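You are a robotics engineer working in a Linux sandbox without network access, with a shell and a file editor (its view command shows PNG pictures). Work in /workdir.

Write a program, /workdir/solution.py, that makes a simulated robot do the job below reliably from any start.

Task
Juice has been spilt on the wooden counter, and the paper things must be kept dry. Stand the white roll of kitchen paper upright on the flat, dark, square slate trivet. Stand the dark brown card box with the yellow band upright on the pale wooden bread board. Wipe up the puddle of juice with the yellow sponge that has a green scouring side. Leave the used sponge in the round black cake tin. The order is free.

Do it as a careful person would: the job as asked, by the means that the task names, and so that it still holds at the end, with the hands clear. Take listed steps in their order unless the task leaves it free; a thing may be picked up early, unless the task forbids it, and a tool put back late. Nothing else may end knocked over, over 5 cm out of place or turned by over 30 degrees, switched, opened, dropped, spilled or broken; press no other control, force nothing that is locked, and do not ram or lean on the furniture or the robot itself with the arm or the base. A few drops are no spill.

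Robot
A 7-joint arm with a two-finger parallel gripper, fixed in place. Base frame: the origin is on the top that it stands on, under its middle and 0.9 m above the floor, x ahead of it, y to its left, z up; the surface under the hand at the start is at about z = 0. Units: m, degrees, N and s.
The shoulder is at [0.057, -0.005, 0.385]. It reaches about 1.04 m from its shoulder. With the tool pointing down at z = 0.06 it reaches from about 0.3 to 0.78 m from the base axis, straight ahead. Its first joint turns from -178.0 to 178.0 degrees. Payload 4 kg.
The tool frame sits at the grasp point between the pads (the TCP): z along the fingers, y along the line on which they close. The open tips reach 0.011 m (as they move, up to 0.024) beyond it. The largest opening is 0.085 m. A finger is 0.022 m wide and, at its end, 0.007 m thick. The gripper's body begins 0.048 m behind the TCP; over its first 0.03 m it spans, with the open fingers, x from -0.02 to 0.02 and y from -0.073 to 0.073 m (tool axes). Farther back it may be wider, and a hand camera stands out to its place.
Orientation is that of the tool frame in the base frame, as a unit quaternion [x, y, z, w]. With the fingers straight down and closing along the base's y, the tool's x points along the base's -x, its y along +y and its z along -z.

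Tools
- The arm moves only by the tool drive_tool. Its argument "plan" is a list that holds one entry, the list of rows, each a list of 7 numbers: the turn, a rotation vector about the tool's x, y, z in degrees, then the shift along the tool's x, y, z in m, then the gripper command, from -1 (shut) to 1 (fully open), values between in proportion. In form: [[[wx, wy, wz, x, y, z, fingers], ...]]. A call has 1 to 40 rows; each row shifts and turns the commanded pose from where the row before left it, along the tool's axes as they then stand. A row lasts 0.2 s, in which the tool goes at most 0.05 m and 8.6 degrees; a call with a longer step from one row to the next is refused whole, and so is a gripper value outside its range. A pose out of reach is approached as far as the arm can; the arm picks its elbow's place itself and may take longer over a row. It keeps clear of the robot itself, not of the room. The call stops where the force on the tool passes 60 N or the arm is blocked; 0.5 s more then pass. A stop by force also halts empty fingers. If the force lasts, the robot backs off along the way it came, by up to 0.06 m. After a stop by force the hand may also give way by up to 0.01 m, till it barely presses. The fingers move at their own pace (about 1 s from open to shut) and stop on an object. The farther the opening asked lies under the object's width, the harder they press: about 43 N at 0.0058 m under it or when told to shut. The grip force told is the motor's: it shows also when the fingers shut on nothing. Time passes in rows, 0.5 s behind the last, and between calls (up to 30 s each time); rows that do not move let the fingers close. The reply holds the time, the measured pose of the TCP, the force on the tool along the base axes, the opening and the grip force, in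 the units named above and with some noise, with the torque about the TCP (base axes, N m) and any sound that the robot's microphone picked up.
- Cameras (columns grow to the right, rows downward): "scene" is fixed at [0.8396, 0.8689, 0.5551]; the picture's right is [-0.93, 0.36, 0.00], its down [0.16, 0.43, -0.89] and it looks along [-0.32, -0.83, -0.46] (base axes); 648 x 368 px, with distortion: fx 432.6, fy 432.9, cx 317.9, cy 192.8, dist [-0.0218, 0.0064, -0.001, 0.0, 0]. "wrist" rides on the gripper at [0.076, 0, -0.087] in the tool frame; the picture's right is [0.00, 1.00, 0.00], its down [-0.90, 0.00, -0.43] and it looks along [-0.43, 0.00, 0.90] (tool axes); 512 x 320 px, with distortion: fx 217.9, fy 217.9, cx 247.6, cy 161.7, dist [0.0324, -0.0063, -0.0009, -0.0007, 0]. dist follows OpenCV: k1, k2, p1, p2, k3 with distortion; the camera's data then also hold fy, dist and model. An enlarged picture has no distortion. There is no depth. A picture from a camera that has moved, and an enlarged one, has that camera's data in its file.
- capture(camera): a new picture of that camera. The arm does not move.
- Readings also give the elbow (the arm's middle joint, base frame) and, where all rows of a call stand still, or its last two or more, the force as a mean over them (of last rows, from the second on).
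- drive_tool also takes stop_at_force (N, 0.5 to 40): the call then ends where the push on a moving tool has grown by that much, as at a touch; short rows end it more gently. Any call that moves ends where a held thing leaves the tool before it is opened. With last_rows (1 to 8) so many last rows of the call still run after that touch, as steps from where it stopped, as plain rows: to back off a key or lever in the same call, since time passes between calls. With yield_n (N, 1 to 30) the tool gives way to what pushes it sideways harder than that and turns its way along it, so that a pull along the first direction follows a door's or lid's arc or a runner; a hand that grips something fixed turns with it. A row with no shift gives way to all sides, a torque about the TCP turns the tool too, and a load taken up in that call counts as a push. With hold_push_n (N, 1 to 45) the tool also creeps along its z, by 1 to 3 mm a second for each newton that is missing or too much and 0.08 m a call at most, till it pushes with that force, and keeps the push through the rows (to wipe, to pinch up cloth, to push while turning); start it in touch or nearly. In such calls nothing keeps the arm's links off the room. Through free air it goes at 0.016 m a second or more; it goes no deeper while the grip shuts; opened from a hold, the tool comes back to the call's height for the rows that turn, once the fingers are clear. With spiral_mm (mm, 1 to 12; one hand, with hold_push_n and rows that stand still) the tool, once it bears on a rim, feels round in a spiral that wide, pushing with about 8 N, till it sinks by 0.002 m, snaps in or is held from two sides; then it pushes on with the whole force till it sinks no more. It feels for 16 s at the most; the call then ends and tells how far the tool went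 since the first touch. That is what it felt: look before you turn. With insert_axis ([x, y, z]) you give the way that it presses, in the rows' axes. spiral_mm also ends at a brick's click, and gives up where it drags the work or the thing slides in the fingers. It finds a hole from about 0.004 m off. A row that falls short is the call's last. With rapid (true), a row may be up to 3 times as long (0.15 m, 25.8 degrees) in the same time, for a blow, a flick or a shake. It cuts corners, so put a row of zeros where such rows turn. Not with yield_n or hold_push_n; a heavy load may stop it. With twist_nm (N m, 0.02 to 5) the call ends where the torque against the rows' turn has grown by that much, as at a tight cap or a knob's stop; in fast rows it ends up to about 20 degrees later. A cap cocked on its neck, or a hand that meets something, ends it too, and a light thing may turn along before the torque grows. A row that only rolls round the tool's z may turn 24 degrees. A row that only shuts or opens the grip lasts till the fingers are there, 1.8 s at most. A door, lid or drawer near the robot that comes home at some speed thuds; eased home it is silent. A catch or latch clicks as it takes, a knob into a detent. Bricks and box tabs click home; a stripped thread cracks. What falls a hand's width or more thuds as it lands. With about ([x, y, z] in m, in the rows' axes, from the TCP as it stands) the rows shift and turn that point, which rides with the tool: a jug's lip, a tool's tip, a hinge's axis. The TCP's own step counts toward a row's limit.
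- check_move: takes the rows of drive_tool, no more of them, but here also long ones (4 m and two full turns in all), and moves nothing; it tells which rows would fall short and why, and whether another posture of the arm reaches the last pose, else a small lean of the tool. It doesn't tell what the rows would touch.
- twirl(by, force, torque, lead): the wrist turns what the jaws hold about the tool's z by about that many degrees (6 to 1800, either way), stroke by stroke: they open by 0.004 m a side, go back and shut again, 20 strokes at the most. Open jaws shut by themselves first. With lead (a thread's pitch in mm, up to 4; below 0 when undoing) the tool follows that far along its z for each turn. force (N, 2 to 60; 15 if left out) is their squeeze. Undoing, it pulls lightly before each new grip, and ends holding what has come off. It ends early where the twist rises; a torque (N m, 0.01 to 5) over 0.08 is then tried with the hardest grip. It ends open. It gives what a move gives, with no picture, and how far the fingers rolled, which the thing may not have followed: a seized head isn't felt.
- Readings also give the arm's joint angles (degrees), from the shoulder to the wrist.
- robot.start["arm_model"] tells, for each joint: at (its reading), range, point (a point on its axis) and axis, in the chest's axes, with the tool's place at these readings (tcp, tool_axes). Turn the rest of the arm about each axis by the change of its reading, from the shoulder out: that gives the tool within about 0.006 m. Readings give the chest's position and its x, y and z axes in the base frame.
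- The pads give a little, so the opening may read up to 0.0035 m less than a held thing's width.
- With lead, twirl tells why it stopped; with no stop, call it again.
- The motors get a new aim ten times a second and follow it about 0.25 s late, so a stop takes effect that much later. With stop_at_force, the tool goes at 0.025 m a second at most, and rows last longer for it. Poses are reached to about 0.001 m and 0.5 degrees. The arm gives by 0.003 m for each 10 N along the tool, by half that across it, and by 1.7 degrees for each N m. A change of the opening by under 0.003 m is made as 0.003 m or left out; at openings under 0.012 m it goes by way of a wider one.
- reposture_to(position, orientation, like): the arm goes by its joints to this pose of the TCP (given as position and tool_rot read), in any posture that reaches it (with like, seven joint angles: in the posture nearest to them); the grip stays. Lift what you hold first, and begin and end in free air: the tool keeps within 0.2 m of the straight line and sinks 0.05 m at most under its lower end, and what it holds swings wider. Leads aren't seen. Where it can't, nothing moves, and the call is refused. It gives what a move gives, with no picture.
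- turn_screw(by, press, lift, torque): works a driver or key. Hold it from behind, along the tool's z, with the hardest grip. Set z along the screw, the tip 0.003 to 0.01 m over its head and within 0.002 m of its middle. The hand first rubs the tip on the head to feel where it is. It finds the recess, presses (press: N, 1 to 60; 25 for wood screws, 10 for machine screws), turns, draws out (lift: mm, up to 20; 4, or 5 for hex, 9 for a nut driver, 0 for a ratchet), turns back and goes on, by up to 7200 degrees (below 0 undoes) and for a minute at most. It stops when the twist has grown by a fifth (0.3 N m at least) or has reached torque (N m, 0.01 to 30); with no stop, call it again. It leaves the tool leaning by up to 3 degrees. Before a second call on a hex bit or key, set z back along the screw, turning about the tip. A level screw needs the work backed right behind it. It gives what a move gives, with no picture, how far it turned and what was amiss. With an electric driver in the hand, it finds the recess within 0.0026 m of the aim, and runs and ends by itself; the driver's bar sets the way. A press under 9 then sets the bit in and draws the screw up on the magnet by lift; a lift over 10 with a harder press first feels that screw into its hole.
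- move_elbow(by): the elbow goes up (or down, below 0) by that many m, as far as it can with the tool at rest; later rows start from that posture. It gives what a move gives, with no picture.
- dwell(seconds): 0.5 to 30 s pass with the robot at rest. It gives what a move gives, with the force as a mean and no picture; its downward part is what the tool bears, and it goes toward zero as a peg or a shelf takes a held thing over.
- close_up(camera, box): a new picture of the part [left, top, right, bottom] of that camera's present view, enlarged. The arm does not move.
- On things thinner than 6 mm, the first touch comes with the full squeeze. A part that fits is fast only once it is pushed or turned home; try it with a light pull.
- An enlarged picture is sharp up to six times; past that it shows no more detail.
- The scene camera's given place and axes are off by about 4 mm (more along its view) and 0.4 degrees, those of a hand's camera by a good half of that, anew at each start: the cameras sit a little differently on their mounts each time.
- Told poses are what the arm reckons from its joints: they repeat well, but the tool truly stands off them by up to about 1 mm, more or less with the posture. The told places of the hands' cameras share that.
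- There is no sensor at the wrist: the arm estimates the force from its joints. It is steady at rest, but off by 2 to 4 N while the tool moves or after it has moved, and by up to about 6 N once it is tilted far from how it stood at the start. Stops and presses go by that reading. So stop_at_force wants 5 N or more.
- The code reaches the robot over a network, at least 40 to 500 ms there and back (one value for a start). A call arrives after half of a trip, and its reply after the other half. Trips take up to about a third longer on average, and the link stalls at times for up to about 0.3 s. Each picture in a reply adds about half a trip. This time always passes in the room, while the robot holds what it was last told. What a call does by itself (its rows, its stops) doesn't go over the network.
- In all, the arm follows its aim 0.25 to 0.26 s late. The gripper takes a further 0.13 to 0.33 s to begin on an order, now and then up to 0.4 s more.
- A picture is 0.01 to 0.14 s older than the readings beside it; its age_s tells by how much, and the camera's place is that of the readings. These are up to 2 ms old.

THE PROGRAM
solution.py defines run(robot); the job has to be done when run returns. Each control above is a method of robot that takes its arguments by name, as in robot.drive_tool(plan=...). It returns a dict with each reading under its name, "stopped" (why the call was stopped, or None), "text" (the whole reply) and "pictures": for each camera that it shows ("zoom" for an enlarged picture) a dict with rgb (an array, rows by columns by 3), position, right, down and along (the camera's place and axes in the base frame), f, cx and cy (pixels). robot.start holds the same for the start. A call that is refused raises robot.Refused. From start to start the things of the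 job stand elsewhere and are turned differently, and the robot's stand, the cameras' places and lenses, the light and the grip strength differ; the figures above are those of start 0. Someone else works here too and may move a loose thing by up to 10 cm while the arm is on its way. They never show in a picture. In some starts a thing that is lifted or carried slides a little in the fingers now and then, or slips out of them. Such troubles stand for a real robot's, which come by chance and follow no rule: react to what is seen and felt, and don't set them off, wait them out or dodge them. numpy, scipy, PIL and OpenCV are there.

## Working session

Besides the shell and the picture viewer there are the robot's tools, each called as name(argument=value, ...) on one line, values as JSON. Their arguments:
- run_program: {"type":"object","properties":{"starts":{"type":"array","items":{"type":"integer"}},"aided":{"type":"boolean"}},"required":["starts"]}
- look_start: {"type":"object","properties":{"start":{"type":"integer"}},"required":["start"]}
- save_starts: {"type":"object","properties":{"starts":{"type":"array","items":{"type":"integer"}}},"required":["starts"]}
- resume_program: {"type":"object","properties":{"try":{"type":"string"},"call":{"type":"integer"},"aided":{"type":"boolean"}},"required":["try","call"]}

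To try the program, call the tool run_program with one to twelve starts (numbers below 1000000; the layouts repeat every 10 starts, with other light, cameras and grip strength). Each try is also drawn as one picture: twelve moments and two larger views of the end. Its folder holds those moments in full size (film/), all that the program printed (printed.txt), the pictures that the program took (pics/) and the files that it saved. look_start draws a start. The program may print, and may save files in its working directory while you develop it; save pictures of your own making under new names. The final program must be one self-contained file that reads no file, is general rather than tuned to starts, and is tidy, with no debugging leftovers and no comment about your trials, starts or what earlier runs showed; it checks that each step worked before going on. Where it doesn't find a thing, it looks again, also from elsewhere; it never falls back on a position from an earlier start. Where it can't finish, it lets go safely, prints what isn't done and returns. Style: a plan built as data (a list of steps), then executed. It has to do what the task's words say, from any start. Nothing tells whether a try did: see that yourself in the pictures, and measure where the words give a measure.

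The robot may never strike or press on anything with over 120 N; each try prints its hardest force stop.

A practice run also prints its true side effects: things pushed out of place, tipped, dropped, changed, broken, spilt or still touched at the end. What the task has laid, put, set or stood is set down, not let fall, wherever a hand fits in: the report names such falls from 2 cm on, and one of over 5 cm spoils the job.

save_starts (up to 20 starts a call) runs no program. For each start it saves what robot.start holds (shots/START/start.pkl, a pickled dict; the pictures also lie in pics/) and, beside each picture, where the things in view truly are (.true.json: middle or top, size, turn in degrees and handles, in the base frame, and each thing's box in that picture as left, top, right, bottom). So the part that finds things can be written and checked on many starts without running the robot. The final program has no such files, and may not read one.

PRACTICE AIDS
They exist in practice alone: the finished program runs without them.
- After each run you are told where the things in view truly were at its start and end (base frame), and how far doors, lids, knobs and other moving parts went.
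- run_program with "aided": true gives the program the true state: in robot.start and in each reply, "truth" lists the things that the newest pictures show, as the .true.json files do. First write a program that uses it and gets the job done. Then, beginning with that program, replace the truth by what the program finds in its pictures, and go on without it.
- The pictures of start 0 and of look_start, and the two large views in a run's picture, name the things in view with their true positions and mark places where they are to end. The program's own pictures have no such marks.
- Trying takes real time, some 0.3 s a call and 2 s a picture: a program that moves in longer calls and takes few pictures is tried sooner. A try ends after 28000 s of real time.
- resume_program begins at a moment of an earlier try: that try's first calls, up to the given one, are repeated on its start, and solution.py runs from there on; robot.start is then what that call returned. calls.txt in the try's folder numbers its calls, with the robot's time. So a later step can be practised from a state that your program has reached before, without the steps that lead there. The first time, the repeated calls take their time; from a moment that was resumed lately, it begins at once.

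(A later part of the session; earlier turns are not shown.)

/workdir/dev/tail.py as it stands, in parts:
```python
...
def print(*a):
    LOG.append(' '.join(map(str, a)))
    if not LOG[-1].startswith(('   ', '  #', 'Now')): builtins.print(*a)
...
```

run_program(starts=[2,7,8,1,9,5], aided=true)

```text
start 2: the program ran to its end; ended at 89 s after 46 calls; force stops 0; side effects: chicory box is still touched; table sponge was laid on the spill, not wiped over it; picture: runs/013_start2/film.png
truly, at the start (base frame, m): kitchen roll middle [0.568, 0.427, 0.135], turned -135.0 degrees; trivet middle [0.7, 0.318, 0.004], turned -135.0 degrees; chicory box middle [0.296, 0.225, 0.08], turned -57.0 degrees; bread board middle [0.676, 0.675, 0.007], turned -138.0 degrees; sponge middle [0.426, 0.34, 0.016]; cake tin middle [0.379, -0.003, 0.038], turned -128.0 degrees; apple juice bottle stopper middle [0.17, -0.212, 0.266], turned -135.0 degrees; apple juice bottle middle [0.17, -0.212, 0.128], turned -135.0 degrees
truly, at the end (base frame, m): kitchen roll middle [0.704, 0.32, 0.143], turned -152.0 degrees; trivet middle [0.7, 0.318, 0.004], turned -135.0 degrees; chicory box middle [0.298, 0.226, 0.081], turned -57.0 degrees; bread board middle [0.676, 0.675, 0.007], turned -138.0 degrees; sponge middle [0.426, 0.34, 0.016]; cake tin middle [0.379, -0.003, 0.038], turned -128.0 degrees; apple juice bottle middle [0.17, -0.212, 0.128], turned -135.0 degrees
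truly, parts that move: toaster lever slides from 0 (shut) to 76 (open) mm: -0 at the start, -0 to -0 on the way, -0 at the end; toaster browning dial turns from 0 (shut) to 250 (open) degrees: 100 at the start, 100 to 100 on the way, 100 at the end; toaster cancel button slides from 0 (shut) to 2 (open) mm: -0 at the start, -0 to -0 on the way, -0 at the end; apple juice bottle wire bail turns from 0 (shut) to 105 (open) degrees: 0 at the start, 0 to 0 on the way, 0 at the end
  Trouble: the box is not properly in the fingers
Stopped: there is no clear way within reach
Not done: stand the box on the bread board; wipe up the juice with the sponge; leave the sponge in the cake tin
cpu 12

start 7: the program ran to its end; ended at 254 s after 122 calls; force stops 0; side effects: none; picture: runs/013_start7/film.png
truly, at the start (base frame, m): kitchen roll middle [0.704, -0.1, 0.135], turned 180.0 degrees; trivet middle [0.72, -0.27, 0.004], turned 180.0 degrees; chicory box middle [0.319, -0.067, 0.08], turned 117.0 degrees; bread board middle [1.037, 0.061, 0.007], turned -12.0 degrees; sponge middle [0.453, -0.066, 0.016]; cake tin middle [0.5, -0.27, 0.038], turned 180.0 degrees
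truly, at the end (base frame, m): kitchen roll middle [0.723, -0.269, 0.143], turned 158.0 degrees; trivet middle [0.72, -0.27, 0.004], turned 180.0 degrees; chicory box middle [1.017, 0.065, 0.094], turned 4.0 degrees; bread board middle [1.037, 0.061, 0.007], turned -12.0 degrees; sponge middle [0.503, -0.264, 0.02]; cake tin middle [0.5, -0.27, 0.038], turned 180.0 degrees; toaster lever middle [0.98, -0.2, 0.125], slid to -0.0 (shut 0.0, open 0.076); toaster middle [1.011, -0.2, 0.095], turned -90.0 degrees; toaster browning dial middle [0.841, -0.23, 0.038], turned to 100.0 degrees (shut 0.0, open 250.0)
truly, parts that move: toaster browning dial turns from 0 (shut) to 250 (open) degrees: 100 at the start, 100 to 100 on the way, 100 at the end; toaster lever slides from 0 (shut) to 76 (open) mm: -0 at the start, -0 to -0 on the way, -0 at the end; toaster cancel button slides from 0 (shut) to 2 (open) mm: -0 at the start, -0 to -0 on the way, -0 at the end
All done.
cpu 18

start 8: the program ran to its end; ended at 262 s after 118 calls; force stops 0; side effects: none; picture: runs/013_start8/film.png
truly, at the start (base frame, m): kitchen roll middle [0.414, 0.44, 0.135], turned 137.0 degrees; trivet middle [0.559, 0.318, 0.004], turned -135.0 degrees; chicory box middle [0.245, 0.388, 0.08], turned -56.0 degrees; bread board middle [0.528, 0.797, 0.007], turned -139.0 degrees; sponge middle [0.079, 0.264, 0.016]; cake tin middle [0.403, 0.163, 0.038], turned -135.0 degrees; toaster cancel button middle [0.576, 0.477, 0.038], slid to -0.0 (shut 0.0, open 0.002); toaster browning dial middle [0.616, 0.432, 0.038], turned to 100.0 degrees (shut 0.0, open 250.0); toaster lever middle [0.693, 0.551, 0.125], slid to -0.0 (shut 0.0, open 0.076)
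truly, at the end (base frame, m): kitchen roll middle [0.556, 0.316, 0.143], turned 141.0 degrees; trivet middle [0.559, 0.318, 0.004], turned -135.0 degrees; chicory box middle [0.528, 0.802, 0.094], turned -121.0 degrees; bread board middle [0.528, 0.797, 0.007], turned -139.0 degrees; cake tin middle [0.403, 0.163, 0.038], turned -135.0 degrees; toaster lever middle [0.693, 0.551, 0.125], slid to -0.0 (shut 0.0, open 0.076); toaster middle [0.715, 0.574, 0.095], turned -45.0 degrees; toaster browning dial middle [0.616, 0.432, 0.038], turned to 100.0 degrees (shut 0.0, open 250.0)
truly, parts that move: toaster cancel button slides from 0 (shut) to 2 (open) mm: -0 at the start, -0 to -0 on the way, -0 at the end; toaster browning dial turns from 0 (shut) to 250 (open) degrees: 100 at the start, 100 to 100 on the way, 100 at the end; toaster lever slides from 0 (shut) to 76 (open) mm: -0 at the start, -0 to -0 on the way, -0 at the end
All done.
cpu 19

start 1: the program ran to its end; ended at 203 s after 94 calls; force stops 0; side effects: none; picture: runs/013_start1/film.png
truly, at the start (base frame, m): kitchen roll middle [0.573, -0.092, 0.135], turned -160.0 degrees; trivet middle [0.62, -0.27, 0.004], turned 180.0 degrees; chicory box middle [0.459, -0.131, 0.08], turned 92.0 degrees; bread board middle [0.951, 0.072, 0.007], turned -179.0 degrees; sponge middle [0.435, 0.08, 0.016]; cake tin middle [0.284, -0.139, 0.038], turned 2.0 degrees
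truly, at the end (base frame, m): kitchen roll middle [0.622, -0.27, 0.143], turned -169.0 degrees; trivet middle [0.62, -0.27, 0.004], turned 180.0 degrees; chicory box middle [0.957, 0.071, 0.094], turned -176.0 degrees; bread board middle [0.951, 0.072, 0.007], turned -179.0 degrees; sponge middle [0.284, -0.142, 0.02]; cake tin middle [0.284, -0.139, 0.038], turned 2.0 degrees; toaster lever middle [0.88, -0.2, 0.125], slid to -0.0 (shut 0.0, open 0.076); toaster middle [0.911, -0.2, 0.095], turned -90.0 degrees
truly, parts that move: toaster lever slides from 0 (shut) to 76 (open) mm: -0 at the start, -0 to -0 on the way, -0 at the end; toaster browning dial turns from 0 (shut) to 250 (open) degrees: 100 at the start, 100 to 100 on the way, 100 at the end; toaster cancel button slides from 0 (shut) to 2 (open) mm: -0 at the start, -0 to -0 on the way, -0 at the end
All done.
cpu 15

start 9: the program ran to its end; ended at 162 s after 77 calls; force stops 0; side effects: chicory box is still touched; table sponge was laid on the spill, not wiped over it; picture: runs/013_start9/film.png
truly, at the start (base frame, m): kitchen roll middle [0.63, -0.037, 0.135], turned 6.0 degrees; trivet middle [0.67, -0.22, 0.004], turned 180.0 degrees; chicory box middle [0.52, -0.245, 0.08], turned 121.0 degrees; bread board middle [0.97, 0.104, 0.007], turned -180.0 degrees; sponge middle [0.399, 0.162, 0.016]; cake tin middle [0.333, -0.126, 0.038], turned 2.0 degrees; apple juice bottle stopper middle [-0.08, -0.22, 0.266], turned 180.0 degrees; apple juice bottle middle [-0.08, -0.22, 0.128], turned 180.0 degrees
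truly, at the end (base frame, m): kitchen roll middle [0.665, -0.216, 0.143], turned 6.0 degrees; trivet middle [0.67, -0.22, 0.004], turned 180.0 degrees; chicory box middle [0.547, -0.051, 0.103], turned -5.0 degrees; bread board middle [0.97, 0.104, 0.007], turned -180.0 degrees; sponge middle [0.399, 0.162, 0.016]; cake tin middle [0.333, -0.126, 0.038], turned 2.0 degrees
truly, parts that move: toaster browning dial turns from 0 (shut) to 250 (open) degrees: 100 at the start, 100 to 100 on the way, 100 at the end; toaster cancel button slides from 0 (shut) to 2 (open) mm: -0 at the start, -0 to -0 on the way, -0 at the end; toaster lever slides from 0 (shut) to 76 (open) mm: -0 at the start, -0 to -0 on the way, -0 at the end
  Trouble: the hand did not arrive: out of reach
  Trouble: the box is not properly in the fingers
Stopped: the box is not properly in the fingers
Not done: stand the box on the bread board; wipe up the juice with the sponge; leave the sponge in the cake tin
cpu 15

start 5: the program ran to its end; ended at 298 s after 123 calls; force stops 0; side effects: none; picture: runs/013_start5/film.png
truly, at the start (base frame, m): kitchen roll middle [0.595, 0.441, 0.135], turned -47.0 degrees; trivet middle [0.711, 0.32, 0.004], turned 144.0 degrees; chicory box middle [0.571, 0.156, 0.08], turned -13.0 degrees; bread board middle [0.606, 0.722, 0.007], turned -142.0 degrees; sponge middle [0.169, 0.235, 0.016]; cake tin middle [0.402, 0.054, 0.038], turned 126.0 degrees; apple juice bottle stopper middle [0.17, -0.212, 0.266], turned -135.0 degrees; apple juice bottle middle [0.17, -0.212, 0.128], turned -135.0 degrees
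truly, at the end (base frame, m): kitchen roll middle [0.694, 0.317, 0.143], turned -63.0 degrees; trivet middle [0.711, 0.32, 0.004], turned 144.0 degrees; chicory box middle [0.606, 0.718, 0.094], turned -127.0 degrees; bread board middle [0.606, 0.722, 0.007], turned -142.0 degrees; sponge middle [0.402, 0.066, 0.02]; cake tin middle [0.402, 0.054, 0.038], turned 125.0 degrees; toaster lever middle [0.834, 0.551, 0.125], slid to -0.0 (shut 0.0, open 0.076); toaster browning dial middle [0.757, 0.432, 0.038], turned to 100.0 degrees (shut 0.0, open 250.0); toaster middle [0.856, 0.574, 0.095], turned -45.0 degrees
truly, parts that move: toaster lever slides from 0 (shut) to 76 (open) mm: -0 at the start, -0 to -0 on the way, -0 at the end; toaster browning dial turns from 0 (shut) to 250 (open) degrees: 100 at the start, 100 to 100 on the way, 100 at the end; toaster cancel button slides from 0 (shut) to 2 (open) mm: -0 at the start, -0 to -0 on the way, -0 at the end
All done.
cpu 22
```

```bash
cd /workdir && tail -32 runs/013_start2/log.txt | cut -c1-330; echo ======; tail -45 runs/013_start9/log.txt | cut -c1-330
```

```text
    choose 1 0.0 [  0.355   0.256   0.45  135.      6.   ] None [[  0.433   0.136   0.43  134.716   0.   ] [  0.394   0.196   0.44  134.858   3.   ] [  0.355   0.256   0.45  135.      6.   ] [  0.355   0.256   0.45  135.      6.   ]]
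  #39 drive t=75 [0.3562, 0.2556, 0.4501] [31.0, 11.5, -6.0, 85.8, -5.0, 83.4, 99.0] F [-0.7, 1.0, -1.0] op 0.0848 0.0  
  #40 picture 12 [(' roll', [0.704, 0.32, 0.143], -152.0, 0), ('y box', [0.296, 0.225, 0.08], -57.0, 0), ('ponge', [0.426, 0.34, 0.016], None, None)]
    locate roll 0.82 (0.98) [0.706 0.322 0.008 0.   ]
    locate box 0.93 (1.00) [  0.3     0.229   0.    122.755]
    locate tin 0.64 (1.00) [0.378 0.01  0.    0.   ]
    locate sponge 1.00 (1.00) [  0.43    0.342   0.    116.063]
    locate board 0.71 (1.00) [ 0.679  0.675  0.    41.451]
    locate trivet 0.96 (0.88) [ 0.702  0.319  0.    44.044]
Now: stand the box on the bread board
  #41 drive t=79 [0.3554, 0.2562, 0.4501] [31.1, 11.4, -6.0, 86.0, -5.0, 83.4, 98.9] F [-0.7, -1.0, -0.8] op 0.0749 0.1  
    choose 6 0.8878019527953954 [  0.316   0.203   0.168 122.755  35.   ] Grip(along=-0.031, across=0, up=0.134, tilt=35, cost=np.float64(0.537783568686573)) [[  0.355   0.256   0.45  135.262   6.201] [  0.336   0.229   0.397 129.008  20.6  ] [  0.316   0.203   0.344 122.755  35.   ] [  0.316   0.203   0.234 122.755  35.   ]]
    choose 200 0.187783568686573 [ 0.65   0.645  0.213 47.492 35.   ] Grip(along=-0.031, across=0, up=0.134, tilt=35, cost=0.35) [[  0.316   0.203   0.188 122.755  35.   ] [  0.563   0.364   0.188  85.123  35.   ] [  0.65    0.645   0.188  47.492  35.   ] [  0.65    0.645   0.172  47.492  35.   ]]
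  #42 drive t=82 [0.3155, 0.2014, 0.2335] [9.7, 27.6, 1.8, 121.6, -40.4, 55.0, 145.4] F [0.3, -3.5, -0.8] op 0.0752 0.1  
  #43 picture 13 [(' roll', [0.704, 0.32, 0.143], -152.0, 0), ('y box', [0.296, 0.225, 0.08], -57.0, 0), ('ponge', [0.426, 0.34, 0.016], None, None)]
    locate box 1.00 (1.00) [  0.298   0.227   0.    123.224]
    locate sponge 0.97 (0.97) [  0.428   0.34    0.    115.289]
  #44 drive t=83 [0.3159, 0.2015, 0.1998] [8.2, 32.7, 0.1, 122.9, -43.2, 50.0, 150.9] F [-0.4, -2.5, 0.0] op 0.0752 0.0  
  #45 drive t=87 [0.3148, 0.2011, 0.1333] [6.8, 42.9, -2.4, 124.0, -48.9, 40.7, 160.0] F [-1.3, -3.0, -0.1] op 0.0749 0.2  
  #46 drive t=89 [0.3147, 0.2003, 0.1339] [6.6, 42.7, -2.6, 124.3, -49.1, 40.4, 160.5] F [0.8, -2.2, 0.1] op 0.05 36.8  
  Trouble: the box is not properly in the fingers
    choose 81 0.28465518063337664 [ 0.462  0.22   0.199 28.685 35.   ] Grip(along=-0.031, across=0, up=0.134, tilt=35, cost=np.float64(0.537783568686573)) None
    choose 81 0.29765722591257804 [ 0.317  0.393  0.199 56.807 35.   ] Grip(along=-0.031, across=0, up=0.134, tilt=35, cost=np.float64(0.537783568686573)) None
    choose 81 0.29871694765742735 [ 0.476  0.207  0.199 26.466 35.   ] Grip(along=-0.031, across=0, up=0.134, tilt=35, cost=np.float64(0.537783568686573)) None
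    choose 81 0.30096659309118035 [ 0.477  0.234  0.199 29.317 35.   ] Grip(along=-0.031, across=0, up=0.134, tilt=35, cost=np.float64(0.537783568686573)) None
    choose 81 0.3137930820810669 [ 0.331  0.407  0.199 56.356 35.   ] Grip(along=-0.031, across=0, up=0.134, tilt=35, cost=np.float64(0.537783568686573)) None
    choose 81 0.31398211472918547 [ 0.49   0.221  0.199 27.173 35.   ] Grip(along=-0.031, across=0, up=0.134, tilt=35, cost=np.float64(0.537783568686573)) None
    choose 81 0.31400424339802735 [ 0.49   0.194  0.199 24.303 35.   ] Grip(along=-0.031, across=0, up=0.134, tilt=35, cost=np.float64(0.537783568686573)) None
    choose 81 0.31807450327880826 [ 0.489  0.167  0.199 21.296 35.   ] Grip(along=-0.031, across=0, up=0.134, tilt=35, cost=np.float64(0.537783568686573)) None
Stopped: there is no clear way within reach
Not done: stand the box on the bread board; wipe up the juice with the sponge; leave the sponge in the cake tin
cpu 12
======
    touch [ 0.553 -0.05   0.155 -5.731  0.566]
  #56 drive t=122 [0.5529, -0.0499, 0.1562] [1.2, 41.9, 11.3, 96.3, -11.3, 42.3, 9.8] F [0.1, 2.2, 0.8] op 0.0751 0.0  
  #57 drive t=124 [0.5528, -0.0502, 0.22] [2.0, 36.0, 12.5, 93.2, -9.4, 51.2, 8.3] F [0.0, 0.2, -0.5] op 0.0751 0.0  
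  #58 drive t=125 [0.5533, -0.0499, 0.2698] [2.4, 32.1, 13.1, 89.5, -8.2, 58.7, 7.2] F [-0.2, 1.4, 0.0] op 0.0751 0.1  
    choose 1 0.0 [ 0.45 -0.02  0.45 90.    6.  ] None [[ 0.553 -0.05   0.34  -5.731  0.687] [ 0.502 -0.035  0.395 42.135  3.343] [ 0.45  -0.02   0.45  90.     6.   ] [ 0.45  -0.02   0.45  90.     6.   ]]
  #59 drive t=129 [0.4498, -0.0194, 0.4505] [-11.6, 11.3, -5.2, 85.9, -4.7, 83.5, 97.0] F [-0.7, 0.4, 0.0] op 0.0751 0.1  
  #60 drive t=130 [0.45, -0.0193, 0.4502] [-11.6, 11.4, -5.1, 85.8, -4.7, 83.6, 96.8] F [-0.9, 0.4, -0.1] op 0.0853 0.1  
  #61 picture 14 [(' roll', [0.665, -0.216, 0.143], 6.0, 0), ('y box', [0.548, -0.051, 0.08], -6.0, 0), ('ponge', [0.399, 0.162, 0.016], None, None)]
    choose 1 0.0 [ 0.42 -0.16  0.43 90.    0.  ] None [[ 0.45  -0.019  0.45  89.667  5.676] [ 0.435 -0.09   0.44  89.833  2.838] [ 0.42  -0.16   0.43  90.     0.   ] [ 0.42  -0.16   0.43  90.     0.   ]]
  #62 drive t=133 [0.4218, -0.1601, 0.4296] [-23.6, 11.9, 1.1, 88.6, -0.6, 79.6, 115.0] F [-0.4, 1.7, 1.8] op 0.0853 0.0  
  #63 picture 15 [(' roll', [0.665, -0.216, 0.143], 6.0, 0), ('y box', [0.548, -0.051, 0.08], -6.0, 0), ('ponge', [0.399, 0.162, 0.016], None, None)]
    choose 1 0.0 [ 0.61 -0.16  0.42 90.    0.  ] None [[ 0.422 -0.16   0.43  90.324  0.486] [ 0.516 -0.16   0.425 90.162  0.243] [ 0.61  -0.16   0.42  90.     0.   ] [ 0.61  -0.16   0.42  90.     0.   ]]
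  #64 drive t=137 [0.6096, -0.1606, 0.4201] [-15.6, 37.9, 1.7, 49.7, -0.8, 92.5, 107.1] F [-0.6, 0.3, 1.8] op 0.0853 0.0  
  #65 picture 16 [(' roll', [0.665, -0.216, 0.143], 6.0, 0), ('y box', [0.548, -0.051, 0.08], -6.0, 0), ('ponge', [0.399, 0.162, 0.016], None, None)]
    choose 1 0.0 [ 0.64 -0.01  0.43 90.    6.  ] None [[ 0.61  -0.161  0.42  90.162 -0.243] [ 0.625 -0.085  0.425 90.081  2.878] [ 0.64  -0.01   0.43  90.     6.   ] [ 0.64  -0.01   0.43  90.     6.   ]]
  #66 drive t=139 [0.6403, -0.0104, 0.4302] [-4.6, 39.5, -1.4, 45.2, -4.6, 95.4, 92.6] F [0.6, 0.3, 0.8] op 0.0853 0.0  
  #67 picture 17 [(' roll', [0.665, -0.216, 0.143], 6.0, 0), ('y box', [0.548, -0.051, 0.08], -6.0, 0), ('ponge', [0.399, 0.162, 0.016], None, None)]
    choose 1 0.0 [ 0.8   0.06  0.4  10.   35.  ] None [[ 0.64  -0.01   0.43  89.52   5.353] [ 0.72   0.025  0.415 49.76  20.176] [ 0.8    0.06   0.4   10.    35.   ] [ 0.8    0.06   0.4   10.    35.   ]]
  #68 drive t=143 [0.7999, 0.0613, 0.4008] [9.9, 38.0, 14.8, 64.1, -21.4, 45.5, 19.6] F [-1.0, 1.4, -0.7] op 0.0853 0.1  
  #69 repos t=144 [0.8001, 0.0596, 0.4002] [2.3, 38.0, -1.0, 63.5, -4.8, 44.0, 9.3] F [-0.6, 1.8, 0.8] op 0.0853 0.0  
  #70 picture 18 [(' roll', [0.665, -0.216, 0.143], 6.0, 0), ('y box', [0.548, -0.051, 0.08], -6.0, 0), ('ponge', [0.399, 0.162, 0.016], None, None)]
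    locate roll 0.77 (1.00) [ 0.663 -0.212  0.008  0.   ]
    locate box 0.85 (1.00) [  0.548  -0.047   0.    173.687]
    locate tin 0.87 (1.00) [ 0.332 -0.122  0.     0.   ]
    locate sponge 1.00 (0.81) [  0.399   0.164   0.    147.199]
    locate board 0.82 (1.00) [0.97  0.109 0.    0.306]
    locate trivet 0.99 (0.81) [ 0.667 -0.216  0.     0.   ]
Now: stand the box on the bread board
  #71 drive t=147 [0.8, 0.0595, 0.4001] [2.4, 37.9, -0.9, 63.5, -4.9, 44.0, 9.4] F [-0.6, 1.7, 0.8] op 0.0751 0.1  
    choose 2 0.6329743202102421 [ 0.517 -0.044  0.168 -6.313 35.   ] Grip(along=-0.031, across=0, up=0.134, tilt=35, cost=np.float64(0.5334572506186096)) [[ 0.8    0.059  0.4    9.753 34.794] [ 0.658  0.008  0.372  1.72  34.897] [ 0.517 -0.044  0.344 -6.313 35.   ] [ 0.517 -0.044  0.234 -6.313 35.   ]]
    choose 200 0.18345725061860962 [ 0.93   0.105  0.213  6.841 35.   ] Grip(along=-0.031, across=0, up=0.134, tilt=35, cost=0.35) [[ 0.517 -0.044  0.168 -6.313 35.   ] [ 0.74  -0.016  0.17   0.264 35.   ] [ 0.93   0.105  0.172  6.841 35.   ] [ 0.93   0.105  0.172  6.841 35.   ]]
  #72 drive t=153 [0.5176, -0.0447, 0.2328] [-6.1, 22.0, -0.9, 134.7, -4.0, -11.8, 3.6] F [-1.4, 1.5, 1.7] op 0.0751 0.0  
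  #73 picture 19 [(' roll', [0.665, -0.216, 0.143], 6.0, 0), ('y box', [0.548, -0.051, 0.08], -6.0, 0), ('ponge', [0.399, 0.162, 0.016], None, None)]
    locate box 1.00 (1.00) [ 0.552 -0.048  0.    -5.979]
    locate board 0.75 (0.31) [0.975 0.11  0.    0.879]
    locate trivet 0.99 (0.66) [ 0.672 -0.215  0.     0.   ]
  #74 drive t=155 [0.5205, -0.0452, 0.199] [-9.1, 28.5, -4.4, 135.6, -6.2, -19.0, 6.3] F [-1.3, 2.6, 1.5] op 0.0751 0.1  
  #75 drive t=158 [0.5202, -0.0447, 0.1344] [-8.7, 41.3, -4.5, 137.3, -5.3, -33.8, 5.6] F [-0.1, 1.1, 2.3] op 0.0751 0.0  
  #76 drive t=160 [0.5203, -0.045, 0.1348] [-8.8, 41.2, -4.5, 137.4, -5.1, -33.8, 5.6] F [-0.3, 0.9, 2.4] op 0.0517 37.9  
  Trouble: the box is not properly in the fingers
    choose 83 0.1259442768857174 [ 0.519 -0.047  0.199 -5.826 35.   ] Grip(along=-0.031, across=0, up=0.134, tilt=35, cost=np.float64(0.5334572506186096)) [[ 0.52  -0.045  0.135 -5.963 35.098] [ 0.52  -0.046  0.146 -5.895 35.049] [ 0.519 -0.047  0.158 -5.826 35.   ] [ 0.519 -0.047  0.158 -5.826 35.   ]]
  #77 drive t=162 [0.5186, -0.0468, 0.1578] [-10.2, 36.7, -5.1, 137.4, -3.9, -29.3, 5.7] F [-1.8, 1.2, -0.1] op 0.0513 37.5  
Stopped: the box is not properly in the fingers
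Not done: stand the box on the bread board; wipe up the juice with the sponge; leave the sponge in the cake tin
cpu 15
```

```bash
cd /workdir && python - <<'E'
import json
for t in json.load(open('shots/0/pics/000_scene.true.json'))['things']: print({k:v for k,v in t.items() if k in('name','size','centre')})
E
for d in runs/013*; do echo $d; grep -E 'op 0.0[0-9]+ ([1-9][0-9]|[3-9])\.' $d/log.txt | sed -E 's/.*op ([0-9.]+) ([0-9.]+).*/\1:\2/' | tr '\n' ' '; echo; done; sed -n '/^Now: stand the box/,/#56/p' runs/013_start9/log.txt | head -30 | cut -c1-400
```

```text
{'name': 'kitchen roll', 'centre': [0.504, 0.0, 0.135], 'size': [0.11, 0.11, 0.27]}
{'name': 'trivet', 'centre': [0.52, -0.17, 0.004], 'size': [0.17, 0.17, 0.008]}
{'name': 'chicory box', 'centre': [0.253, 0.151, 0.08], 'size': [0.115, 0.045, 0.16]}
{'name': 'bread board', 'centre': [0.776, 0.165, 0.007], 'size': [0.3, 0.15, 0.014]}
{'name': 'sponge', 'centre': [0.341, 0.133, 0.016]}
{'name': 'cake tin', 'centre': [0.3, -0.17, 0.038], 'size': [0.21, 0.207, 0.075]}
{'name': 'toaster lever', 'centre': [0.78, -0.1, 0.125]}
{'name': 'toaster', 'centre': [0.811, -0.1, 0.095], 'size': [0.17, 0.33, 0.19]}
runs/013_start1
0.0296:32.8 0.0296:33.0 0.0296:32.7 0.0296:32.8 0.0448:31.7 0.0448:32.0 0.0441:29.0 0.0441:29.7 0.0467:7.5 0.0464:5.7 0.0464:5.7 0.0464:6.2 0.0471:8.0 0.0464:5.8 0.0464:5.7 0.0464:5.7 0.0464:6.2 0.0464:6.6 0.0467:6.9 
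runs/013_start2
0.0301:40.7 0.0301:40.7 0.0295:41.1 0.0295:40.4 0.05:36.8 
runs/013_start5
0.0308:29.1 0.0304:29.2 0.0304:28.5 0.03:28.5 0.044:27.9 0.044:28.2 0.044:28.1 0.044:28.1 0.0464:27.0 0.0464:27.2 0.0444:28.0 0.0444:28.2 0.044:27.4 0.0467:7.7 0.0467:5.7 0.0467:5.4 0.0467:7.0 0.0472:7.5 0.0464:5.8 0.0464:5.4 0.0464:5.1 0.0464:5.7 0.0467:7.0 
runs/013_start7
0.0305:29.0 0.03:28.7 0.03:29.2 0.03:28.5 0.0444:28.4 0.0444:28.5 0.0444:28.1 0.0444:28.3 0.0451:28.0 0.0451:28.3 0.0449:27.6 0.0449:27.6 0.0449:27.9 0.0449:8.2 0.0439:6.8 0.0439:6.7 0.0444:7.5 0.0449:8.4 0.0439:6.2 0.0439:6.4 0.0439:6.5 0.0439:5.9 0.0463:7.0 
runs/013_start8
0.0312:23.8 0.0312:23.5 0.0308:24.3 0.0308:23.4 0.0441:23.3 0.0441:23.7 0.0441:23.2 0.0441:23.6 0.0449:23.2 0.0449:22.9 0.0449:22.8 0.0449:23.3 0.0449:22.6 0.0476:7.0 0.0468:5.2 0.0468:5.7 0.0472:6.1 0.0476:7.4 0.0468:5.2 0.0468:5.3 0.0468:5.3 0.0468:4.8 0.0472:6.4 
runs/013_start9
0.0296:42.2 0.0296:41.4 0.0296:41.4 0.0296:41.5 0.0439:40.4 0.0439:40.6 0.0439:36.9 0.0439:37.6 0.0439:37.8 0.0439:37.8 0.0439:38.3 0.0439:38.5 0.0439:36.6 0.0517:37.9 0.0513:37.5 
Now: stand the box on the bread board
  #41 drive t=86 [0.7995, 0.0597, 0.3998] [2.2, 38.0, -1.0, 63.5, -5.3, 44.1, 10.0] F [-1.4, 0.0, 1.0] op 0.0748 0.1  
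    choose 3 0.8116564706752023 [  0.502  -0.217   0.168 -58.505  35.   ] Grip(along=-0.031, across=0, up=0.134, tilt=35, cost=np.float64(0.533481215040098)) [[  0.799   0.06    0.4    10.155  34.702] [  0.617  -0.042   0.372  10.155  34.702] [  0.502  -0.217   0.344 -58.505  35.   ] [  0.502  -0.217   0.234 -58.505  35.   ]]
    choose 200 0.183481215040098 [ 0.929  0.105  0.213  6.803 35.   ] Grip(along=-0.031, across=0, up=0.134, tilt=35, cost=0.35) None
    choose 200 0.22694063609265744 [ 0.929  0.095  0.213  6.803 35.   ] Grip(along=-0.031, across=0, up=0.134, tilt=35, cost=0.35) None
    choose 200 0.22750258478659144 [ 0.929  0.115  0.213  6.803 35.   ] Grip(along=-0.031, across=0, up=0.134, tilt=35, cost=0.35) None
    choose 200 0.23559885622692084 [ 0.939  0.105  0.213  6.803 35.   ] Grip(along=-0.031, across=0, up=0.134, tilt=35, cost=0.35) None
    choose 3 0.8835149579186682 [  0.502  -0.217   0.168 -58.505  48.   ] Grip(along=-0.031, across=0, up=0.134, tilt=48, cost=np.float64(0.5631969756367181)) None
    choose 3 1.9399852478322195 [  0.508  -0.226   0.168 -58.505  20.   ] Grip(along=-0.02, across=0, up=0.134, tilt=20, cost=np.float64(1.7121195440120642)) [[  0.799   0.06    0.4    10.155  34.702] [  0.654  -0.083   0.372 -24.175  27.351] [  0.508  -0.226   0.344 -58.505  20.   ] [  0.508  -0.226   0.234 -58.505  20.   ]]
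    choose 12 1.5121195440120643 [ 0.87   0.095  0.213  6.803 20.   ] Grip(along=-0.02, across=0, up=0.134, tilt=20, cost=0.2) None
    choose 12 1.5123652715762996 [ 0.87   0.085  0.213  6.803 20.   ] Grip(along=-0.02, across=0, up=0.134, tilt=20, cost=0.2) None
    choose 12 1.5267895597689867 [ 0.87   0.075  0.213  6.803 20.   ] Grip(along=-0.02, across=0, up=0.134, tilt=20, cost=0.2) None
    choose 12 1.5298731226676683 [ 0.87   0.105  0.213  6.803 20.   ] Grip(along=-0.02, across=0, up=0.134, tilt=20, cost=0.2) None
  #42 drive t=89 [0.7995, 0.0597, 0.3998] [2.2, 38.0, -1.0, 63.5, -5.3, 44.1, 10.0] F [-1.5, 0.1, 1.0] op 0.0748 0.1  
    choose 4 0.6105946221129187 [  0.519  -0.243   0.166 121.495   0.   ] Grip(along=0, across=0, up=0.132, tilt=0.0, cost=np.float64(0.2748019012027486)) [[  0.799   0.06    0.4    10.155  34.702] [  0.659  -0.092   0.371  65.825  17.351] [  0.519  -0.243   0.342 121.495   0.   ] [  0.519  -0.243   0.232 121.495   0.   ]]
    choose 64 0.2913800430939948 [ 0.55  -0.05   0.197 -5.826  0.   ] Grip(along=0, across=0, up=0.132, tilt=0.0, cost=0.0) [[  0.519  -0.243   0.166 121.495   0.   ] [  0.534  -0.146   0.161  57.834   0.   ] [  0.55   -0.05    0.156  -5.826   0.   ] [  0.55   -0.05    0.156  -5.826   0.   ]]
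    choose 2 0.6293075570696537 [ 0.519 -0.047  0.168 -5.826 35.   ] Grip(along=-0.031, across=0, up=0.134, tilt=35, cost=np.float64(0.533481215040098)) [[ 0.55  -0.05   0.307 -5.826  0.   ] [ 0.535 -0.048  0.307 -5.826 17.5  ] [ 0.519 -0.047  0.307 -5.826 35.   ] [ 0.519 -0.047  0.234 -5.826 35.   ]]
    choose 200 0.183481215040098 [ 0.929  0.105  0.213  6.803 35.   ] Grip(along=-0.031, across=0, up=0.134, tilt=35, cost=0.35) [[ 0.519 -0.047  0.168 -5.826 35.   ] [ 0.741 -0.018  0.17   0.488 35.   ] [ 0.929  0.105  0.172  6.803 35.   ] [ 0.929  0.105  0.172  6.803 35.   ]]
  #43 drive t=95 [0.5184, -0.2424, 0.2318] [-43.2, 40.7, -25.9, 85.7, 19.7, 58.0, 133.4] F [0.5, -0.7, 1.4] op 0.0748 0.0  
  #44 picture 13 [(' roll', [0.665, -0.216, 0.143], 6.0, 0), ('y box', [0.52, -0.245, 0.08], 121.0, 0), ('ponge', [0.399, 0.162, 0.016], None, None)]
    locate box 0.67 (1.00) [  0.518  -0.242   0.    120.   ]
    locate trivet 0.91 (0.44) [ 0.668 -0.218  0.     0.   ]
  #45 drive t=97 [0.5179, -0.242, 0.1967] [-42.5, 43.3, -24.6, 88.0, 21.0, 53.0, 131.4] F [-0.8, 1.4, 1.5] op 0.0748 0.1  
  #46 drive t=100 [0.5174, -0.2418, 0.1317] [-41.2, 49.3, -22.2, 90.2, 23.6, 45.3, 129.1] F [0.1, -0.4, 1.3] op 0.0748 0.1  
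  #47 drive t=102 [0.5178, -0.242, 0.1322] [-41.3, 49.3, -22.3, 90.1, 23.6, 45.4, 129.2] F [0.4, -0.7, 1.3] op 0.0439 40.4  
  #48 drive t=105 [0.5169, -0.2417, 0.1643] [-42.1, 46.3, -23.7, 89.3, 22.4, 49.4, 130.2] F [-1.1, 1.1, -1.4] op 0.0439 40.6  
    choose 72 0.2913800430939948 [ 0.55  -0.05   0.197 -5.826  0.   ] Grip(along=0, across=0, up=0.132, tilt=0.0, cost=np.float64(0.2748019012027486)) [[  0.517  -0.242   0.164 119.999   0.256] [  0.533  -0.146   0.16   57.086   0.128] [  0.55   -0.05    0.156  -5.826   0.   ] [  0.55   -0.05    0.156  -5.826   0.   ]]
    choose 2 0.6293075570696537 [ 0.519 -0.047  0.168 -5.826 35.   ] Grip(along=-0.031, across=0, up=0.134, tilt=35, cost=np.float64(0.533481215040098)) [[ 0.55  -0.05   0.307 -5.826  0.   ] [ 0.535 -0.048  0.307 -5.826 17.5  ] [ 0.519 -0.047  0.307 -5.826 35.   ] [ 0.519 -0.047  0.234 -5.826 35.   ]]
    choose 200 0.183481215040098 [ 0.929  0.105  0.213  6.803 35.   ] Grip(along=-0.031, across=0, up=0.134, tilt=35, cost=0.35) [[ 0.519 -0.047  0.168 -5.826 35.   ] [ 0.741 -0.018  0.17   0.488 35.   ] [ 0.929  0.105  0.172  6.803 35.   ] [ 0.929  0.105  0.172  6.803 35.   ]]
  #49 drive t=113 [0.5514, -0.0533, 0.165] [1.8, 41.0, 11.8, 96.1, -9.7, 43.3, 8.3] F [-4.9, -3.8, 18.4] op 0.0439 36.9  
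```

```bash
cd /workdir && grep -n -A22 '#49 drive' runs/013_start9/log.txt | cut -c1-300; cat runs/013_start9/calls.txt | sed -n 44,58p | cut -c1-200; ls runs/013_start9/film
```

```text
99:  #49 drive t=113 [0.5514, -0.0533, 0.165] [1.8, 41.0, 11.8, 96.1, -9.7, 43.3, 8.3] F [-4.9, -3.8, 18.4] op 0.0439 36.9  
100-  #50 drive t=114 [0.5515, -0.0534, 0.1649] [1.6, 41.0, 11.6, 96.1, -9.8, 43.3, 8.3] F [-4.7, -4.1, 18.1] op 0.0439 37.6  
101-  #51 drive t=115 [0.5516, -0.0519, 0.1647] [1.2, 41.2, 11.2, 95.9, -10.2, 43.5, 8.6] F [-8.5, -4.9, 33.8] op 0.0439 37.8  
102-  Trouble: the hand did not arrive: out of reach
103-    choose 137 0.09831029049923105 [ 0.55  -0.05   0.197 -5.826  0.   ] Grip(along=0, across=0, up=0.132, tilt=0.0, cost=np.float64(0.2748019012027486)) [[ 0.552 -0.052  0.165 -5.958  0.481] [ 0.551 -0.051  0.16  -5.892  0.241] [ 0.55  -0.05   0.156 -5.826  0.   ] [ 0.55  -0.05   0.156 -5.826  0
104-  #52 drive t=116 [0.5529, -0.0516, 0.16] [0.8, 41.7, 10.8, 95.8, -10.5, 43.1, 9.1] F [-5.5, -6.5, 37.9] op 0.0439 37.8  
105-  #53 drive t=117 [0.553, -0.0516, 0.1599] [0.8, 41.8, 10.8, 95.7, -10.5, 43.2, 9.1] F [-5.2, -6.3, 37.6] op 0.0439 38.3  
106-  #54 drive t=119 [0.553, -0.0501, 0.1579] [1.2, 41.9, 11.4, 96.1, -11.3, 42.6, 9.8] F [-1.0, -7.3, 37.1] op 0.0439 38.5  
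107-  #55 drive t=120 [0.5529, -0.0498, 0.155] [1.1, 42.1, 11.2, 96.2, -11.4, 42.2, 9.8] F [0.3, 2.2, -1.7] op 0.0439 36.6 stopped in row 2: the force on the tool changed by as much as was aske 
108-    touch [ 0.553 -0.05   0.155 -5.731  0.566]
109-  #56 drive t=122 [0.5529, -0.0499, 0.1562] [1.2, 41.9, 11.3, 96.3, -11.3, 42.3, 9.8] F [0.1, 2.2, 0.8] op 0.0751 0.0  
110-  #57 drive t=124 [0.5528, -0.0502, 0.22] [2.0, 36.0, 12.5, 93.2, -9.4, 51.2, 8.3] F [0.0, 0.2, -0.5] op 0.0751 0.0  
111-  #58 drive t=125 [0.5533, -0.0499, 0.2698] [2.4, 32.1, 13.1, 89.5, -8.2, 58.7, 7.2] F [-0.2, 1.4, 0.0] op 0.0751 0.1  
112-    choose 1 0.0 [ 0.45 -0.02  0.45 90.    6.  ] None [[ 0.553 -0.05   0.34  -5.731  0.687] [ 0.502 -0.035  0.395 42.135  3.343] [ 0.45  -0.02   0.45  90.     6.   ] [ 0.45  -0.02   0.45  90.     6.   ]]
113-  #59 drive t=129 [0.4498, -0.0194, 0.4505] [-11.6, 11.3, -5.2, 85.9, -4.7, 83.5, 97.0] F [-0.7, 0.4, 0.0] op 0.0751 0.1  
114-  #60 drive t=130 [0.45, -0.0193, 0.4502] [-11.6, 11.4, -5.1, 85.8, -4.7, 83.6, 96.8] F [-0.9, 0.4, -0.1] op 0.0853 0.1  
115-  #61 picture 14 [(' roll', [0.665, -0.216, 0.143], 6.0, 0), ('y box', [0.548, -0.051, 0.08], -6.0, 0), ('ponge', [0.399, 0.162, 0.016], None, None)]
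116-    choose 1 0.0 [ 0.42 -0.16  0.43 90.    0.  ] None [[ 0.45  -0.019  0.45  89.667  5.676] [ 0.435 -0.09   0.44  89.833  2.838] [ 0.42  -0.16   0.43  90.     0.   ] [ 0.42  -0.16   0.43  90.     0.   ]]
117-  #62 drive t=133 [0.4218, -0.1601, 0.4296] [-23.6, 11.9, 1.1, 88.6, -0.6, 79.6, 115.0] F [-0.4, 1.7, 1.8] op 0.0853 0.0  
118-  #63 picture 15 [(' roll', [0.665, -0.216, 0.143], 6.0, 0), ('y box', [0.548, -0.051, 0.08], -6.0, 0), ('ponge', [0.399, 0.162, 0.016], None, None)]
119-    choose 1 0.0 [ 0.61 -0.16  0.42 90.    0.  ] None [[ 0.422 -0.16   0.43  90.324  0.486] [ 0.516 -0.16   0.425 90.162  0.243] [ 0.61  -0.16   0.42  90.     0.   ] [ 0.61  -0.16   0.42  90.     0.   ]]
120-  #64 drive t=137 [0.6096, -0.1606, 0.4201] [-15.6, 37.9, 1.7, 49.7, -0.8, 92.5, 107.1] F [-0.6, 0.3, 1.8] op 0.0853 0.0  
121-  #65 picture 16 [(' roll', [0.665, -0.216, 0.143], 6.0, 0), ('y box', [0.548, -0.051, 0.08], -6.0, 0), ('ponge', [0.399, 0.162, 0.016], None, None)]
44 95.7 s capture
45 97.2 s drive_tool
46 100.5 s drive_tool
47 102.4 s drive_tool
48 104.9 s drive_tool
49 112.7 s drive_tool
50 113.8 s drive_tool
51 115.0 s drive_tool
52 116.3 s drive_tool
53 117.4 s drive_tool
54 118.6 s drive_tool
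55 119.8 s drive_tool
56 121.5 s drive_tool
57 123.6 s drive_tool
58 125.4 s drive_tool
00_0s.png
01_18s.png
02_31s.png
03_45s.png
04_57s.png
05_70s.png
06_89s.png
07_100s.png
08_120s.png
09_137s.png
10_153s.png
11_162s.png
```

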